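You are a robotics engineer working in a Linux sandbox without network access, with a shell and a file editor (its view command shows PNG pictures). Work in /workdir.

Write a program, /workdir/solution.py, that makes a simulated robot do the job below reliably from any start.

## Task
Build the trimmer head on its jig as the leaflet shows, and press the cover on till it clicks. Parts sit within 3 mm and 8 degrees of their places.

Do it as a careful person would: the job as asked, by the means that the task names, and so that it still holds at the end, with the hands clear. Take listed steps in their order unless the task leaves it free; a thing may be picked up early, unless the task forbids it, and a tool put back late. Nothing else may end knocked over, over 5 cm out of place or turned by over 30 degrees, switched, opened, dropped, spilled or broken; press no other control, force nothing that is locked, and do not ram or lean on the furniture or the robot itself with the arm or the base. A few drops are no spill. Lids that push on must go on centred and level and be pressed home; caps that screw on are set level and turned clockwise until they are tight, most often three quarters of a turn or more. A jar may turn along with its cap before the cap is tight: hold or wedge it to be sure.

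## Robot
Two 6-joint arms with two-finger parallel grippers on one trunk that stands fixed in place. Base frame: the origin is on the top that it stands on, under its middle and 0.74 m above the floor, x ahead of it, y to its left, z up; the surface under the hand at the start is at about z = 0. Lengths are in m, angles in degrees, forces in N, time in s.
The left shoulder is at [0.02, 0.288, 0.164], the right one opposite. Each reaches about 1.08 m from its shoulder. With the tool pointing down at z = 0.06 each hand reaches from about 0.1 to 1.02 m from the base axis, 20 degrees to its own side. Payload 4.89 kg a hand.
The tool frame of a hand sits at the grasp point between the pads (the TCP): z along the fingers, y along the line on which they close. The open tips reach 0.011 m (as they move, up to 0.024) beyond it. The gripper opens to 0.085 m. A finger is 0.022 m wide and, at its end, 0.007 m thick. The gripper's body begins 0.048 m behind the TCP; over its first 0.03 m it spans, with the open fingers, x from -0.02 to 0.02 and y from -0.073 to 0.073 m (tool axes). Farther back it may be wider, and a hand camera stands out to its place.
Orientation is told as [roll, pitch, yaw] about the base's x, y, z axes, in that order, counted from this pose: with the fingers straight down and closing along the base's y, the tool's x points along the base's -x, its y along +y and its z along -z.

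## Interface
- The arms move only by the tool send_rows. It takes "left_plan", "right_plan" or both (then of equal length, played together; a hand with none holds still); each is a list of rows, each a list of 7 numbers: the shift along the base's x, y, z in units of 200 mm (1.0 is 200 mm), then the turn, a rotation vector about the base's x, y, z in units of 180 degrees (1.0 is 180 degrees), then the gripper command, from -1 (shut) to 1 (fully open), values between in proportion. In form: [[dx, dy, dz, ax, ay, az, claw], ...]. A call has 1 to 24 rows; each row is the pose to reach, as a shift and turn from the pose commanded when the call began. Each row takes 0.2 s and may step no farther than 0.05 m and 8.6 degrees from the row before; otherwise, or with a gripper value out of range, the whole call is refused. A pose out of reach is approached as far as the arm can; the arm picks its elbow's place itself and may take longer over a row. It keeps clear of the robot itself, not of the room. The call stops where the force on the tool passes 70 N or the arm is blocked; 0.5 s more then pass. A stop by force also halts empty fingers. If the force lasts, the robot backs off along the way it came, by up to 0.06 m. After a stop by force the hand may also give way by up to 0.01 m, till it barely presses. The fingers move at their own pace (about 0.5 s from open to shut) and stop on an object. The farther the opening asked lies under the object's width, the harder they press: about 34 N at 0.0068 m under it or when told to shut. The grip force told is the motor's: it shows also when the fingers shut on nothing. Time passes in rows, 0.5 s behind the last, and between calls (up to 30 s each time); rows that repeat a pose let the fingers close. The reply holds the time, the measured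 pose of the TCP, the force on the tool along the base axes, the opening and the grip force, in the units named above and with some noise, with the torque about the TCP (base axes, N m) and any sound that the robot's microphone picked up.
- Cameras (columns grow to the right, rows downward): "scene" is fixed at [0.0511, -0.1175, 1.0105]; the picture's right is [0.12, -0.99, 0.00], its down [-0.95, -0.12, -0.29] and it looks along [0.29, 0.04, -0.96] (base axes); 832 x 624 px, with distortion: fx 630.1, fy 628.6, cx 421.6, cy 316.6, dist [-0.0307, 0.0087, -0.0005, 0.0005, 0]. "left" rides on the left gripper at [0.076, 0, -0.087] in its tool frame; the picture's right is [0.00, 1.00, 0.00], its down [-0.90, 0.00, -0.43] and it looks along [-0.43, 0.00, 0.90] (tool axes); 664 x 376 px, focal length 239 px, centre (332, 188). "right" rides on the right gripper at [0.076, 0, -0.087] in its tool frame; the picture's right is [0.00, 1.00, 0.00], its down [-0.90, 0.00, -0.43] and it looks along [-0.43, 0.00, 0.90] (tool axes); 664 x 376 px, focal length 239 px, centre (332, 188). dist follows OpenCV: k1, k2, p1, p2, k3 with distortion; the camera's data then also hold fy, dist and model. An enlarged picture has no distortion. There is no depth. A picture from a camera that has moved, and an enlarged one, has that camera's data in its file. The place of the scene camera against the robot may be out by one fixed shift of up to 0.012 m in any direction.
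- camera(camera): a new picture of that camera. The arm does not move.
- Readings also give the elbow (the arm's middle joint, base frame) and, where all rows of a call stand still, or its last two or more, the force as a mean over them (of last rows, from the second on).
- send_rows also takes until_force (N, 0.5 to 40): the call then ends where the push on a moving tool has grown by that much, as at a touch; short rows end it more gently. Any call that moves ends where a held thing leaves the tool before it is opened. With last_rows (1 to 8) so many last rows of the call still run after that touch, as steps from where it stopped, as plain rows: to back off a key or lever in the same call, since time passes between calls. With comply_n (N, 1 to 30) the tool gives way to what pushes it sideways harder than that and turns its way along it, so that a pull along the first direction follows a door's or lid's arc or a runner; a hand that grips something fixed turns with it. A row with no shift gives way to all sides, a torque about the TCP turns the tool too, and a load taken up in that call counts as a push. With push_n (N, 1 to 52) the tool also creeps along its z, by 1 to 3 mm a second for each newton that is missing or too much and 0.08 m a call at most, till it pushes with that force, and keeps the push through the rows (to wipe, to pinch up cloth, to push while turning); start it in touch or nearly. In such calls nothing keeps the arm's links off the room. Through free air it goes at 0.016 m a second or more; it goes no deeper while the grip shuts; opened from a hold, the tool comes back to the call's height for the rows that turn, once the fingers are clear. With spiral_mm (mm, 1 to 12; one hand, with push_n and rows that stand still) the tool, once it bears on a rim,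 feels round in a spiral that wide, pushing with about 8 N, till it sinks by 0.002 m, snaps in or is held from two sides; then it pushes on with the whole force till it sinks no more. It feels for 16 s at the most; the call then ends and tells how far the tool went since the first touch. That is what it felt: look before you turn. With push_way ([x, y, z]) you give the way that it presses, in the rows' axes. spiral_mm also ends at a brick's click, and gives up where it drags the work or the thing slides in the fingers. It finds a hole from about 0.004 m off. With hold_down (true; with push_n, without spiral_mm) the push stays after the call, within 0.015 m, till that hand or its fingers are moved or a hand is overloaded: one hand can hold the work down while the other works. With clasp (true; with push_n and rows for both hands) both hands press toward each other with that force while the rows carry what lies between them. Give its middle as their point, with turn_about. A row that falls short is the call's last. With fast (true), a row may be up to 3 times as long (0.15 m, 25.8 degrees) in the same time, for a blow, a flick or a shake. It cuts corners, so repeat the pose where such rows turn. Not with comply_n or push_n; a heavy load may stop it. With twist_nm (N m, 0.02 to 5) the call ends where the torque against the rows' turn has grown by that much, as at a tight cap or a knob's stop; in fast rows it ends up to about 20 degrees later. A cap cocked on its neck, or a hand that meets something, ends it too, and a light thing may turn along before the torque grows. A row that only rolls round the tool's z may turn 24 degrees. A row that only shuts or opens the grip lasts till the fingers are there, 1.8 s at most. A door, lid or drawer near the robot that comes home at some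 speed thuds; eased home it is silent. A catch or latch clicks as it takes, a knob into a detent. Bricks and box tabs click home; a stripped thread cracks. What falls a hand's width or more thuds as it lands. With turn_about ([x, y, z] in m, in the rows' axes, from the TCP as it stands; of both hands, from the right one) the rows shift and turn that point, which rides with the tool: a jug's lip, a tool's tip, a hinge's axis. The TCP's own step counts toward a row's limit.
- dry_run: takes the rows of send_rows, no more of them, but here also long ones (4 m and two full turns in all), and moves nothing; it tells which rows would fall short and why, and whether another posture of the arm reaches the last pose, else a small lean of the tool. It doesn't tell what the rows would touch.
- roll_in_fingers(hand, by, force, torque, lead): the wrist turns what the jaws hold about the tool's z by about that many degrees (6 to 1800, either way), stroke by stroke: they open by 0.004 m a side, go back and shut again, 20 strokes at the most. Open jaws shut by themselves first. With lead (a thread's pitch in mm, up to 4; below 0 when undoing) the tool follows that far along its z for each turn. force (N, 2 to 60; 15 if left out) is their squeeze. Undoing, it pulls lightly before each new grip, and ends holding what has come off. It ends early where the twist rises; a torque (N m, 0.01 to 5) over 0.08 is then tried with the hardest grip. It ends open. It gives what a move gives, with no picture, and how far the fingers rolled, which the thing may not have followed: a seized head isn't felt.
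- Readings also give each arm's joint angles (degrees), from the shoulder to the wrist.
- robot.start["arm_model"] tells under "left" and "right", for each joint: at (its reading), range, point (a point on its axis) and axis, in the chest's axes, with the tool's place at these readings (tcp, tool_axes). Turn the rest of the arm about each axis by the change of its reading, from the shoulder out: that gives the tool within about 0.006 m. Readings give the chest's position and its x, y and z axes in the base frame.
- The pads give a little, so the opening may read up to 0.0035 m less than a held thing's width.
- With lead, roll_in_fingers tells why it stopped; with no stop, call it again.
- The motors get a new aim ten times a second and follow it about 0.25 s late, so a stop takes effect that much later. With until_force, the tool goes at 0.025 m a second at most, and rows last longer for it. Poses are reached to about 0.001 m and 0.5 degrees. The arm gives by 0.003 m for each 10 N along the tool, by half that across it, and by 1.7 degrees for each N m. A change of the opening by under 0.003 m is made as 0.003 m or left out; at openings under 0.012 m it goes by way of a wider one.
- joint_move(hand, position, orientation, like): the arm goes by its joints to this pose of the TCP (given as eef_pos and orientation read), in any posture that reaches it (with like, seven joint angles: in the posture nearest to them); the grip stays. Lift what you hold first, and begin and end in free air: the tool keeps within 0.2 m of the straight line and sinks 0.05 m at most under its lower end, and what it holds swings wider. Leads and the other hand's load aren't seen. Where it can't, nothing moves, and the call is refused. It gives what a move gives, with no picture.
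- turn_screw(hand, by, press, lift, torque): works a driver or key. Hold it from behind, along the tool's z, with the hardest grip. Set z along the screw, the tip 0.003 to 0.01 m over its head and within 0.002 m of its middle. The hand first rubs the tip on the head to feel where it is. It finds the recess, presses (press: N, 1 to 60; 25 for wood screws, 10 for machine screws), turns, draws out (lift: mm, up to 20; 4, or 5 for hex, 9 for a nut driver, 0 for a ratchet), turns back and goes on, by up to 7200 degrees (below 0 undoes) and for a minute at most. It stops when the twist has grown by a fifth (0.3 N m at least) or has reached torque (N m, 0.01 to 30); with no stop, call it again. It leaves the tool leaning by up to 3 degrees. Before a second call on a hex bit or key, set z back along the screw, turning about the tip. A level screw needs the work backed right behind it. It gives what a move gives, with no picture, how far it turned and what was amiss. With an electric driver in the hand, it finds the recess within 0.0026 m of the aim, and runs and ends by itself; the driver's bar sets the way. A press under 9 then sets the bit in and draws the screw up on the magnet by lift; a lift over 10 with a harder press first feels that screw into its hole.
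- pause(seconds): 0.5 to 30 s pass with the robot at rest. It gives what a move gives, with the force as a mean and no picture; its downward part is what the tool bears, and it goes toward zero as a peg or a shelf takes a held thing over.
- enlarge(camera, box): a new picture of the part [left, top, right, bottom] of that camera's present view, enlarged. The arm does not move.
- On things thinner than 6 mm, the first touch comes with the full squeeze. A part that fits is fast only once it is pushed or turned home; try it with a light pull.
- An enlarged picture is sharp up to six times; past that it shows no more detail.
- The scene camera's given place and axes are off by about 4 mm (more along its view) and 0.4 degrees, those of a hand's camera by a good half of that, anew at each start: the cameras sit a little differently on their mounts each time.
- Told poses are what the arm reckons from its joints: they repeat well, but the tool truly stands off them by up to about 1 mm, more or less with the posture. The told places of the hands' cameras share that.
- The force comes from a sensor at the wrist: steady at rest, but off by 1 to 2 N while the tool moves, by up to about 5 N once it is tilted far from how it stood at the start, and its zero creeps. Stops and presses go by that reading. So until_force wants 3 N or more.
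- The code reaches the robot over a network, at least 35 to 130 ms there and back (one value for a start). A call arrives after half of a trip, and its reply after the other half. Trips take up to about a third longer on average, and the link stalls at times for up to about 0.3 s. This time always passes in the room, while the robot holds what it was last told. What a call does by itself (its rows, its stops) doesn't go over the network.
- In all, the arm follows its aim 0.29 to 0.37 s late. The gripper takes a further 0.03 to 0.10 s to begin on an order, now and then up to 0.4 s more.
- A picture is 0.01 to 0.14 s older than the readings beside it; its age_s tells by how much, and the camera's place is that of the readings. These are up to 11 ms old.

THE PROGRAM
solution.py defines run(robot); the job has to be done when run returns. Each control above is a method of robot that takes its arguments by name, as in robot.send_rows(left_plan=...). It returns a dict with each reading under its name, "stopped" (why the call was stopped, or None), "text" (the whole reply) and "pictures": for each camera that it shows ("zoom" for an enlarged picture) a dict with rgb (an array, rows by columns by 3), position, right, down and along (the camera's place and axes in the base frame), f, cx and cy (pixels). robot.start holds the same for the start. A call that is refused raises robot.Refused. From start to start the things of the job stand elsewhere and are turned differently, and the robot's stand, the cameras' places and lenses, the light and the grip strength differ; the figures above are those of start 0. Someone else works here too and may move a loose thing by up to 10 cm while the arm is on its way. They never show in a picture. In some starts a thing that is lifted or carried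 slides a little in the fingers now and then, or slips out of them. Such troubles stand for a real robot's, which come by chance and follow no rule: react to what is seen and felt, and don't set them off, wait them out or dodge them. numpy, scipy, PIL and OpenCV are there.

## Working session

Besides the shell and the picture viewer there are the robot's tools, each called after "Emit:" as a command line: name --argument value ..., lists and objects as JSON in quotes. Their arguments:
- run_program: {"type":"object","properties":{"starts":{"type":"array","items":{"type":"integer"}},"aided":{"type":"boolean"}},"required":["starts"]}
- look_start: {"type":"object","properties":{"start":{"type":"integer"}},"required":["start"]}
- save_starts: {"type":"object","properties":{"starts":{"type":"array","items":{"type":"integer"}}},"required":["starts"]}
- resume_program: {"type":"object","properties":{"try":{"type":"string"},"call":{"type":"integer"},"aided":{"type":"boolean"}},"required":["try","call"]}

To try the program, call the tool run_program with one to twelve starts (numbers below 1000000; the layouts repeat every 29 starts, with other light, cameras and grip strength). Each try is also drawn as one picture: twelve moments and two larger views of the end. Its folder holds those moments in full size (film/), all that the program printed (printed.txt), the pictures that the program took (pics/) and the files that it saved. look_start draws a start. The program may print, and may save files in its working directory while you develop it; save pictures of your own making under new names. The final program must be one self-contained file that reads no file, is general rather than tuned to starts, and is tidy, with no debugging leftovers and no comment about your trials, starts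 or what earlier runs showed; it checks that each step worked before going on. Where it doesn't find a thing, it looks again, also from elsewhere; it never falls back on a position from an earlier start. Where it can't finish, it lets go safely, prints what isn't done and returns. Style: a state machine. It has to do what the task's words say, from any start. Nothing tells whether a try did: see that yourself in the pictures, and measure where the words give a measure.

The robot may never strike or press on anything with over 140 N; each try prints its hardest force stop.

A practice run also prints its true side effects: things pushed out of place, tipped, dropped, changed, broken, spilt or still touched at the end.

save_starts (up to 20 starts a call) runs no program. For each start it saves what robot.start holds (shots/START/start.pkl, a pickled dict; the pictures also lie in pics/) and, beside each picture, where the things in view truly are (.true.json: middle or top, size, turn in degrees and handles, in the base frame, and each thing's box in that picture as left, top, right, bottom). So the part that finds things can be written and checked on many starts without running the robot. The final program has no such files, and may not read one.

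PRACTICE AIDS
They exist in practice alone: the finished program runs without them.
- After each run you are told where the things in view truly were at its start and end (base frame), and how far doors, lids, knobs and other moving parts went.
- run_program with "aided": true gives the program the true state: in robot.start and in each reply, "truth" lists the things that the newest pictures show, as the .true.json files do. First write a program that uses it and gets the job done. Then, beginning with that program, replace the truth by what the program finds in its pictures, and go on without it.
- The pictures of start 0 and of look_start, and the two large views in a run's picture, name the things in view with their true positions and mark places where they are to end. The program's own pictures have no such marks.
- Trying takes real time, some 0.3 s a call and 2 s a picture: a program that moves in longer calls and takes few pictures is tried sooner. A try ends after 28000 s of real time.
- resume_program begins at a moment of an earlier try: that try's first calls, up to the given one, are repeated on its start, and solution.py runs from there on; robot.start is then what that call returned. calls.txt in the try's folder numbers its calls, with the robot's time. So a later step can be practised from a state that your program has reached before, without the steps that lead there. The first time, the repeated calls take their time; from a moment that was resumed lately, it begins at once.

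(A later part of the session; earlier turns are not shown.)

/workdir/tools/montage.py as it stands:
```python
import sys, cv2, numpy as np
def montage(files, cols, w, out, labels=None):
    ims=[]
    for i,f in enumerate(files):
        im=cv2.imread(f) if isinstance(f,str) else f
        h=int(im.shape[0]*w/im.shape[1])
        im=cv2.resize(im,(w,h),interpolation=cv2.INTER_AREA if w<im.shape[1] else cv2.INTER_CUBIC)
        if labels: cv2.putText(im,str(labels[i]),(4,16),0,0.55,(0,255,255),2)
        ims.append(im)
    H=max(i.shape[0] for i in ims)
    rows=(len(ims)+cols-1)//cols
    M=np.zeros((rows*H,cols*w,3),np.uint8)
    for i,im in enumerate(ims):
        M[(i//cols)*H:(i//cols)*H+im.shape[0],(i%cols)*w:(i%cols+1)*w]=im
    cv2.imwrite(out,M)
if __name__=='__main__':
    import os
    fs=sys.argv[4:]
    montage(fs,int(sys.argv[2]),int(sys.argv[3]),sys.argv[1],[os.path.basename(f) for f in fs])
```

Emit:
run_program --starts '[0]'

```text
start 0: the program ran to its end; ended at 3 s after 13 calls; force stops 0; side effects: none; picture: runs/003_start0/film.png
truly, at the start (base frame, m): head housing middle [0.445, 0.158, 0.03], turned -134.0 degrees; line eyelet middle [0.325, 0.238, 0.021], turned -4.0 degrees; line eyelet middle [0.219, 0.075, 0.011], turned -155.0 degrees; feed spring middle [0.24, -0.066, 0.01], turned 6.0 degrees; wound spool middle [0.481, -0.147, 0.028], turned 61.0 degrees; bump knob middle [0.318, -0.285, 0.025], turned -78.0 degrees; head cover middle [0.437, -0.318, 0.023], turned 165.0 degrees; head leaflet middle [0.645, 0.0, 0.133], turned -90.0 degrees; head jig middle [0.375, 0.0, 0.029], turned -90.0 degrees; head kit board middle [0.375, 0.0, 0.009], turned -90.0 degrees
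truly, at the end (base frame, m): head housing middle [0.445, 0.158, 0.03], turned -134.0 degrees; line eyelet middle [0.325, 0.238, 0.021], turned -4.0 degrees; line eyelet middle [0.219, 0.075, 0.011], turned -155.0 degrees; feed spring middle [0.24, -0.066, 0.01], turned 6.0 degrees; wound spool middle [0.481, -0.147, 0.028], turned 61.0 degrees; bump knob middle [0.318, -0.285, 0.025], turned -78.0 degrees; head cover middle [0.437, -0.318, 0.023], turned 165.0 degrees; head jig middle [0.375, 0.0, 0.029], turned -90.0 degrees; head kit board middle [0.375, 0.0, 0.009], turned -90.0 degrees; head leaflet middle [0.645, 0.0, 0.133], turned -90.0 degrees
8.30 times; it has an f, cx and cy of its own
{'position': array([ 0.0511, -0.1175,  1.0105]), 'right': array([ 0.1241, -0.9923,  0.    ]), 'down': array([-0.9497, -0.1188, -0.2899]), 'along': array([ 0.2876,  0.036 , -0.9571]), 'f': 5231.0, 'cx': -28.5, 'cy': 1348.0, 'age_s': 0.08} (627, 832, 3)
{'position': array([0.4682, 0.1331, 0.4048]), 'right': array([ 3.6e-03,  1.0e+00, -1.0e-04]), 'down': array([ 0.9027, -0.0031,  0.4301]), 'along': array([ 0.4301, -0.0017, -0.9027]), 'f': 1197.0, 'cx': 291.9, 'cy': -185.5, 'age_s': 0.074} (376, 664, 3)
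{'position': array([0.4682, 0.1331, 0.4048]), 'right': array([ 3.6e-03,  1.0e+00, -1.0e-04]), 'down': array([ 0.9027, -0.0032,  0.4302]), 'along': array([ 0.4302, -0.0017, -0.9027]), 'f': 897.7, 'cx': 264.3, 'cy': 706.9, 'age_s': 0.084} (376, 664, 3)
clock: 2.9
left_eef_pos: [0.3851, 0.1331, 0.3184]
left_orientation: [0.0, -0.1, -0.1]
left_contact_force: [0.4, -0.2, 0.3]
left_torque: [0.03, 0.07, -0.01]
left_width: 0.0851
left_grip_force: 0.1
left_joint angles: [23.5, -10.7, 0.0, 103.9, 93.2, 90.1, 23.4]
left_elbow: [-0.016, 0.4449, 0.5822]
right_eef_pos: [0.6139, -0.3233, 0.2658]
right_orientation: [0.0, 0.0, 0.0]
right_contact_force: [-0.4, -0.1, -0.1]
right_torque: [0.01, -0.06, 0.01]
right_width: 0.0851
right_grip_force: 0.1
right_joint angles: [-3.9, 8.3, 0.0, 93.0, 101.3, 90.0, -3.9]
right_elbow: [0.1221, -0.417, 0.5849]
left joints allow a turn about the tool's z of: [190.0, -150.0]
chest position: [-0.0001, -0.0001, 0.164]
chest axes: [[1.0, 0.0001, 0.0], [-0.0001, 1.0, 0.0], [0.0, 0.0, 1.0]]
dict_keys(['stopped', 'text', 'clock', 'left_eef_pos', 'left_orientation', 'left_contact_force', 'left_torque', 'left_width', 'left_grip_force', 'left_joint angles', 'left_elbow', 'right_eef_pos', 'right_orientation', 'right_contact_force', 'right_torque', 'right_width', 'right_grip_force', 'right_joint angles', 'right_elbow', "left joints allow a turn about the tool's z of", 'chest position', 'chest axes', 'pictures']) dict_keys([])
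taken
dict_keys(['stopped', 'text', 'taken', 'pictures']) dict_keys(['left'])
```

```bash
cd /workdir && ls -R runs/003_start0 | head -60; cat runs/003_start0/calls.txt; cat runs/003_start0/printed.txt | head; python3 tools/montage.py scratch/m2.png 3 660 $(ls runs/003_start0/pics/*zoom*.png | head -9)
```

```text
runs/003_start0:
calls.txt
film
film.png
pics
printed.txt
solution.py

runs/003_start0/film:
00_0s.png
01_0s.png
02_0s.png
03_0s.png
04_0s.png
05_0s.png
06_3s.png
07_3s.png
08_3s.png
09_3s.png
10_3s.png
11_3s.png

runs/003_start0/pics:
000_left.json
000_left.png
000_right.json
000_right.png
000_scene.json
000_scene.png
001_zoom.json
001_zoom.png
002_zoom.json
002_zoom.png
003_zoom.json
003_zoom.png
004_zoom.json
004_zoom.png
005_zoom.json
005_zoom.png
006_zoom.json
006_zoom.png
007_zoom.json
007_zoom.png
008_zoom.json
008_zoom.png
009_zoom.json
009_zoom.png
010_zoom.json
010_zoom.png
011_zoom.json
011_zoom.png
013_left.json
013_left.png
1 0.1 s enlarge
2 0.2 s enlarge
3 0.3 s enlarge
4 0.4 s enlarge
5 0.6 s enlarge
6 0.7 s enlarge
7 0.8 s enlarge
8 0.9 s enlarge
9 1.0 s enlarge
10 1.1 s enlarge
11 1.2 s enlarge
12 2.9 s send_rows
13 3.0 s camera
8.30 times; it has an f, cx and cy of its own
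{'position': array([ 0.0511, -0.1175,  1.0105]), 'right': array([ 0.1241, -0.9923,  0.    ]), 'down': array([-0.9497, -0.1188, -0.2899]), 'along': array([ 0.2876,  0.036 , -0.9571]), 'f': 5231.0, 'cx': -28.5, 'cy': 1348.0, 'age_s': 0.08} (627, 832, 3)
{'position': array([0.4682, 0.1331, 0.4048]), 'right': array([ 3.6e-03,  1.0e+00, -1.0e-04]), 'down': array([ 0.9027, -0.0031,  0.4301]), 'along': array([ 0.4301, -0.0017, -0.9027]), 'f': 1197.0, 'cx': 291.9, 'cy': -185.5, 'age_s': 0.074} (376, 664, 3)
{'position': array([0.4682, 0.1331, 0.4048]), 'right': array([ 3.6e-03,  1.0e+00, -1.0e-04]), 'down': array([ 0.9027, -0.0032,  0.4302]), 'along': array([ 0.4302, -0.0017, -0.9027]), 'f': 897.7, 'cx': 264.3, 'cy': 706.9, 'age_s': 0.084} (376, 664, 3)
clock: 2.9
left_eef_pos: [0.3851, 0.1331, 0.3184]
left_orientation: [0.0, -0.1, -0.1]
left_contact_force: [0.4, -0.2, 0.3]
left_torque: [0.03, 0.07, -0.01]
left_width: 0.0851
```

View /workdir/scratch/m2.png

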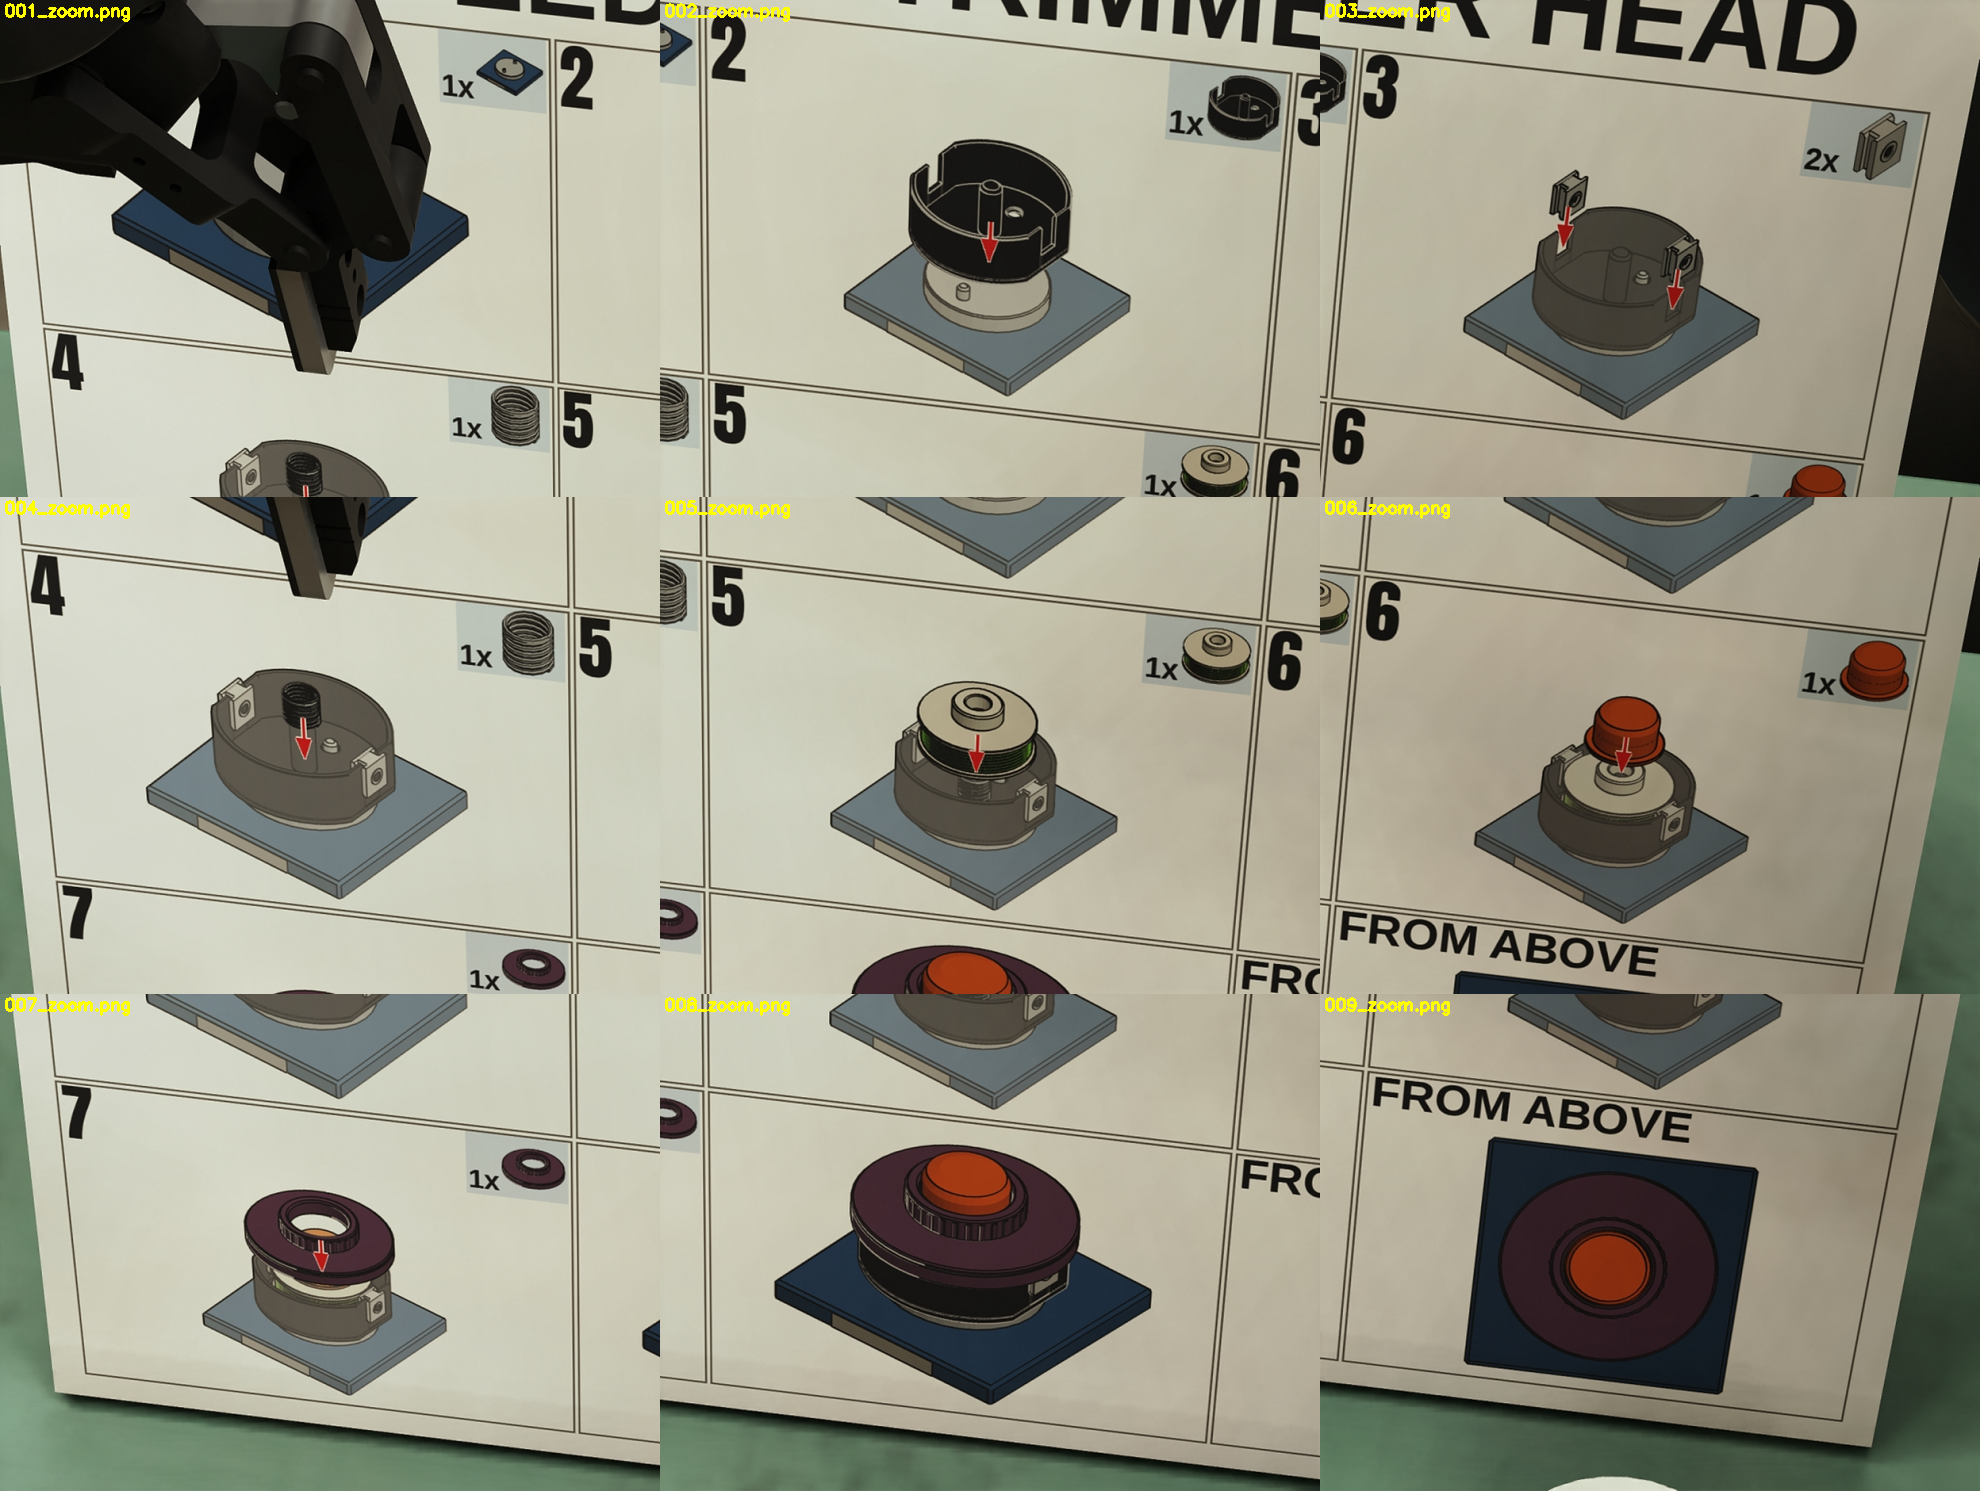

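```bash
cd /workdir
cat > devlib.py <<'E'
import numpy as np, cv2, pickle
from scipy.spatial.transform import Rotation as Rot
R0=np.diag([-1.,1,-1])
def rpy(r=0,p=0,y=0): return Rot.from_euler('xyz',[r,p,y],degrees=True).as_matrix()@R0
class Dev:
    def __init__(s,robot):
        s.r=robot; s.last=robot.start; s.g={h:float(np.clip(robot.start[h+'_width']/0.0425-1,-1,1)) for h in('left','right')}; s.pics=[]
        for h in s.g:
            if robot.start[h+'_grip_force']>5: s.g[h]=-1
    def pose(s,h): return np.array(s.last[h+'_eef_pos']), rpy(*s.last[h+'_orientation'])
    def send(s,h,rows,**k):
        s.last=s.r.send_rows(**{h+'_plan':[[float(x) for x in r] for r in rows]},**k); return s.last
    def move(s,h,p=None,R=None,w=None,step=0.04,ang=7.5,hold=1,**k):
        if w is not None: s.g[h]=float(np.clip(w/0.0425-1,-1,1))
        while True:
            p0,Ra=s.pose(h)
            d=np.zeros(3) if p is None else np.array(p)-p0
            rv=np.zeros(3) if R is None else Rot.from_matrix(R@Ra.T).as_rotvec(degrees=True)
            n=max(1,int(np.ceil(max(np.linalg.norm(d)/step,np.linalg.norm(rv)/ang))))
            m=min(n,24-hold)
            rows=[[*(d*i/n/0.2),*(rv*i/n/180),s.g[h]] for i in range(1,m+1)]
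            if m==n: rows+=rows[-1:]*hold
            r=s.send(h,rows,**k)
            if r['stopped']: print('stopped',r['stopped']); return r
            if m==n: return r
    def grip(s,h,w,n=4):
        s.g[h]=float(np.clip(w/0.0425-1,-1,1))
        return s.send(h,[[0]*6+[s.g[h]]]*n)
    def show(s,h,tag=''):
        l=s.last
        print(tag,'t',l['clock'],'p',l[h+'_eef_pos'],'o',l[h+'_orientation'],'F',l[h+'_contact_force'],'T',l[h+'_torque'],'w',l[h+'_width'],'g',l[h+'_grip_force'],'stop',l['stopped'],[x for x in l['text'].split('\n') if not x.startswith(('left','right','chest','clock'))])
    def cam(s,h):
        r=s.r.camera(camera=h); return r['pictures'][h]
    def zoom(s,h,P,rad,pic=None):
        pic=pic or s.cam(h)
        d=np.array(P)-pic['position']; z=d@pic['along']
        u=pic['cx']+pic['f']*(d@pic['right'])/z; v=pic['cy']+pic['f']*(d@pic['down'])/z; q=pic['f']*rad/z
        H,W=pic['rgb'].shape[:2]
        box=[max(0,u-q),max(0,v-q),min(W,u+q),min(H,v+q)]
        return s.r.enlarge(camera=h,box=[int(round(b)) for b in box])['pictures']['zoom']
    def aim(s,h,P,dist,yaw,pitch=0):
        R=rpy(0,pitch,yaw)
        c=np.array([0.076,0,-0.087]); a=np.array([-0.43,0,0.903])
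        return s.move(h,np.array(P)-R@(c+a*dist),R,hold=2)
def things(truth):
    out={}
    for t in truth if isinstance(truth,list) else truth['things']:
        out.setdefault(t['name'].split()[-1],[]).append(t)
    return out
E
cat > solution.py <<'E'
import sys; sys.path.insert(0,'/workdir')
from devlib import *
def run(robot):
    D=Dev(robot)
    print(robot.start['truth'])
    T=things(robot.start['truth'])
    D.move('left',[0.4,0.15,0.32])
    for name,k,rad in (('housing',0,0.06),('eyelet',0,0.025),('jig',0,0.06)):
        P=T[name][k]['centre']
        for yaw,pitch,dist in ((0,25.5,0.22),(0,0,0.18),(-60,-15,0.2),(60,-15,0.2)):
            D.aim('left',P,dist,yaw,pitch); D.show('left',name)
            D.zoom('left',P,rad)
    D.move('left',[0.35,0.35,0.25],rpy())
    D.move('right',[0.4,-0.3,0.3])
    for name,k,rad in (('spool',0,0.05),('cover',0,0.065),('knob',0,0.035),('spring',0,0.025)):
        P=T[name][k]['centre']
        for yaw,pitch,dist in ((0,25.5,0.22),(0,0,0.18),(40,-25,0.2)):
            D.aim('right',P,dist,yaw,pitch); D.show('right',name)
            D.zoom('right',P,rad)
E
```

```text
(no output)
```

Emit:
run_program --starts '[0]' --aided true

```text
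start 0: the program ran to its end; ended at 77 s after 75 calls; force stops 0; side effects: none; picture: runs/004_start0/film.png
truly, at the start (base frame, m): head housing middle [0.445, 0.158, 0.03], turned -134.0 degrees; line eyelet middle [0.325, 0.238, 0.021], turned -4.0 degrees; line eyelet middle [0.219, 0.075, 0.011], turned -155.0 degrees; feed spring middle [0.24, -0.066, 0.01], turned 6.0 degrees; wound spool middle [0.481, -0.147, 0.028], turned 61.0 degrees; bump knob middle [0.318, -0.285, 0.025], turned -78.0 degrees; head cover middle [0.437, -0.318, 0.023], turned 165.0 degrees; head leaflet middle [0.645, 0.0, 0.133], turned -90.0 degrees; head jig middle [0.375, 0.0, 0.029], turned -90.0 degrees; head kit board middle [0.375, 0.0, 0.009], turned -90.0 degrees
truly, at the end (base frame, m): head housing middle [0.445, 0.158, 0.03], turned -134.0 degrees; line eyelet middle [0.325, 0.238, 0.021], turned -4.0 degrees; line eyelet middle [0.219, 0.075, 0.011], turned -155.0 degrees; feed spring middle [0.24, -0.066, 0.01], turned 6.0 degrees; wound spool middle [0.481, -0.147, 0.028], turned 61.0 degrees; bump knob middle [0.318, -0.285, 0.025], turned -78.0 degrees; head cover middle [0.437, -0.318, 0.023], turned 165.0 degrees; head jig middle [0.375, 0.0, 0.029], turned -90.0 degrees; head kit board middle [0.375, 0.0, 0.009], turned -90.0 degrees; towel middle [0.338, 0.554, 0.022], its own corners [[0.307, 0.636, 0.003], [0.23, 0.559, 0.008], [0.449, 0.498, 0.003], [0.395, 0.624, 0.021]], 25% lying open; head leaflet middle [0.645, 0.0, 0.133], turned -90.0 degrees
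5, -0.06] w 0.0851 g 0.0 stop None []
eyelet t 19.4 p [0.3232, 0.2381, 0.0963] o [0.0, -0.2, 0.0] F [0.0, -0.1, 0.3] T [0.01, 0.0, 0.01] w 0.0851 g 0.0 stop None []
eyelet t 22.5 p [0.309, 0.2673, 0.1093] o [-0.2, -15.0, -59.8] F [-0.3, -0.7, -0.2] T [0.07, -0.05, 0.01] w 0.0851 g 0.1 stop None []
eyelet t 27.0 p [0.3079, 0.2095, 0.1081] o [0.1, -15.1, 60.1] F [0.1, -0.1, 0.0] T [0.02, 0.03, 0.01] w 0.0851 g 0.0 stop None []
jig t 30.4 p [0.4054, -0.0003, 0.1383] o [-0.1, 25.5, -0.3] F [-0.4, -0.1, 0.0] T [-0.04, -0.04, -0.01] w 0.0851 g 0.0 stop None []
jig t 32.5 p [0.3741, -0.0005, 0.1048] o [-0.1, 0.1, -0.1] F [0.1, -0.1, 0.0] T [0.01, 0.01, 0.0] w 0.0851 g 0.2 stop None []
jig t 35.7 p [0.3585, 0.0296, 0.1167] o [0.0, -14.8, -59.8] F [0.1, -0.4, -0.1] T [0.04, 0.01, -0.01] w 0.0851 g 0.1 stop None []
jig t 40.2 p [0.3576, -0.0291, 0.1162] o [-0.2, -15.1, 59.8] F [0.1, 0.0, -0.1] T [0.02, 0.02, 0.0] w 0.0851 g 0.0 stop None []
spool t 48.2 p [0.5118, -0.1472, 0.1368] o [0.0, 25.6, -0.2] F [0.4, 0.2, 0.1] T [-0.02, 0.09, 0.03] w 0.0851 g 0.2 stop None []
spool t 50.6 p [0.4796, -0.1472, 0.1041] o [-0.3, -0.1, 0.2] F [-0.2, -0.3, 0.0] T [0.06, -0.04, 0.03] w 0.0851 g 0.0 stop None []
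spool t 53.3 p [0.4441, -0.1781, 0.1085] o [0.0, -24.9, 40.0] F [0.2, -0.2, -0.6] T [0.08, -0.02, 0.04] w 0.0851 g 0.1 stop None []
cover t 56.5 p [0.4677, -0.3183, 0.1316] o [0.2, 25.6, -0.1] F [0.1, 0.3, 0.7] T [-0.02, 0.0, 0.03] w 0.0851 g 0.1 stop None []
cover t 58.6 p [0.4357, -0.3173, 0.0987] o [0.0, 0.0, -0.1] F [0.1, -0.6, 0.1] T [0.09, 0.02, 0.02] w 0.0851 g 0.1 stop None []
cover t 61.4 p [0.4003, -0.3493, 0.1035] o [-0.1, -25.3, 40.1] F [0.1, -0.1, -0.7] T [0.09, -0.04, 0.0] w 0.0851 g 0.1 stop None []
knob t 64.5 p [0.3491, -0.2853, 0.134] o [-0.1, 25.6, -0.1] F [0.5, 0.2, 0.6] T [-0.02, 0.09, 0.02] w 0.0851 g 0.1 stop None []
knob t 66.6 p [0.3169, -0.2854, 0.1009] o [0.1, 0.0, 0.0] F [-0.1, -0.7, 0.0] T [0.09, 0.0, 0.01] w 0.0851 g 0.1 stop None []
knob t 68.8 p [0.2915, -0.3062, 0.1029] o [1.7, -17.0, 27.1] F [0.6, -0.5, -0.6] T [0.11, 0.03, 0.03] w 0.0851 g 0.0 stop None []
spring t 71.6 p [0.2717, -0.0657, 0.1196] o [0.1, 25.1, -0.1] F [0.4, -0.2, 0.3] T [0.03, 0.07, 0.01] w 0.0851 g 0.0 stop None []
spring t 73.7 p [0.2387, -0.0664, 0.0853] o [0.0, 0.2, 0.0] F [0.2, -0.2, 0.4] T [0.02, 0.01, 0.01] w 0.0851 g 0.0 stop None []
spring t 76.5 p [0.2027, -0.0973, 0.0908] o [-0.3, -24.9, 40.4] F [0.4, 0.1, -0.9] T [0.06, -0.01, 0.02] w 0.0851 g 0.0 stop None []
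```

```bash
cd /workdir; head -c 2500 runs/004_start0/printed.txt; python3 tools/montage.py scratch/m2.png 3 664 $(ls runs/004_start0/pics/*zoom*.png | head -12); python3 tools/montage.py scratch/m3.png 3 664 $(ls runs/004_start0/pics/*zoom*.png | tail -12)
```

```text
[{'name': 'head housing', 'centre': [0.445, 0.158, 0.03], 'size': [0.09, 0.1, 0.04], 'yaw': -134.0, 'tilt': 0, 'foot_top_z': [0.01, 0.05]}, {'name': 'line eyelet', 'centre': [0.325, 0.238, 0.021], 'size': [0.01, 0.02, 0.022], 'yaw': -4.0, 'tilt': 0, 'foot_top_z': [0.01, 0.032]}, {'name': 'line eyelet', 'centre': [0.219, 0.075, 0.011], 'size': [0.01, 0.02, 0.022], 'yaw': -155.0, 'tilt': 0, 'foot_top_z': [0.0, 0.022]}, {'name': 'feed spring', 'centre': [0.24, -0.066, 0.01], 'size': [0.021, 0.021, 0.02], 'yaw': 6.0, 'tilt': 0, 'foot_top_z': [0.0, 0.02]}, {'name': 'wound spool', 'centre': [0.481, -0.147, 0.028], 'size': [0.074, 0.074, 0.036], 'yaw': 61.0, 'tilt': 0, 'foot_top_z': [0.01, 0.046]}, {'name': 'bump knob', 'centre': [0.318, -0.285, 0.025], 'size': [0.052, 0.052, 0.03], 'yaw': -78.0, 'tilt': 0, 'foot_top_z': [0.01, 0.04]}, {'name': 'head cover', 'centre': [0.437, -0.318, 0.023], 'size': [0.108, 0.108, 0.026], 'yaw': 165.0, 'tilt': 0, 'foot_top_z': [0.01, 0.036]}, {'name': 'head leaflet', 'centre': [0.645, 0.0, 0.133], 'size': [0.42, 0.193, 0.265], 'yaw': -90.0, 'tilt': 0, 'foot_top_z': [0.0, 0.265]}, {'name': 'head jig', 'centre': [0.375, 0.0, 0.029], 'size': [0.13, 0.13, 0.037], 'yaw': -90.0, 'tilt': 0, 'foot_top_z': [0.01, 0.047]}, {'name': 'head kit board', 'centre': [0.375, 0.0, 0.009], 'size': [0.65, 0.24, 0.017], 'yaw': -90.0, 'tilt': 0, 'foot_top_z': [0.0, 0.017]}]
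housing t 3.9 p [0.4764, 0.1574, 0.1382] o [0.1, 25.6, -0.2] F [-0.5, -0.7, 0.7] T [0.05, -0.12, -0.02] w 0.0851 g 0.1 stop None []
housing t 6.0 p [0.4442, 0.158, 0.106] o [-0.2, 0.1, 0.0] F [0.1, -0.2, 0.3] T [0.03, 0.02, 0.0] w 0.0851 g 0.1 stop None []
housing t 9.2 p [0.4273, 0.1876, 0.1181] o [0.2, -15.2, -59.8] F [-0.4, -0.1, -0.6] T [-0.01, -0.07, 0.0] w 0.0851 g 0.1 stop None []
housing t 13.9 p [0.4287, 0.1283, 0.1173] o [-0.3, -15.1, 59.9] F [0.2, -0.1, 0.1] T [0.02, 0.05, 0.01] w 0.0851 g 0.0 stop None []
eyelet t 17.3 p [0.356, 0.2378, 0.1301] o [0.1, 25.8, 0.0] F [-0.3, -1.2, 0.1] T [0.1, -0.05, -0.06] w 0.0851 g 0.0 stop None []
eyelet t 19.4 p [0.3232, 0.2381, 0.0963] o [0.0, -0.2, 0.0] F [0.0, -0.1, 0.3] T [0.01, 0.0, 0.01] w 0.0851 g 0.0 stop None []
eyelet t 22.5 p [0.309, 0.2673, 0.1093] o [-0.2, -15.0, -59.8] F [-0.3, -0.7, -0.2] T [0.07, -0.05, 0.01] w 0.0851 g 0.1 stop None []
eyelet t 27.0 p [0.3079, 0.2095, 0.1081] o [0.1, -15.1, 60.1] F [0.1, -0.1, 0.0] T [0.02, 0.03, 0.01] w 0.0851 g 0.0 stop None []
jig t 30.4 p [0.4054, -0.0003, 0.1383] o [-0.1, 25.5, -0
```

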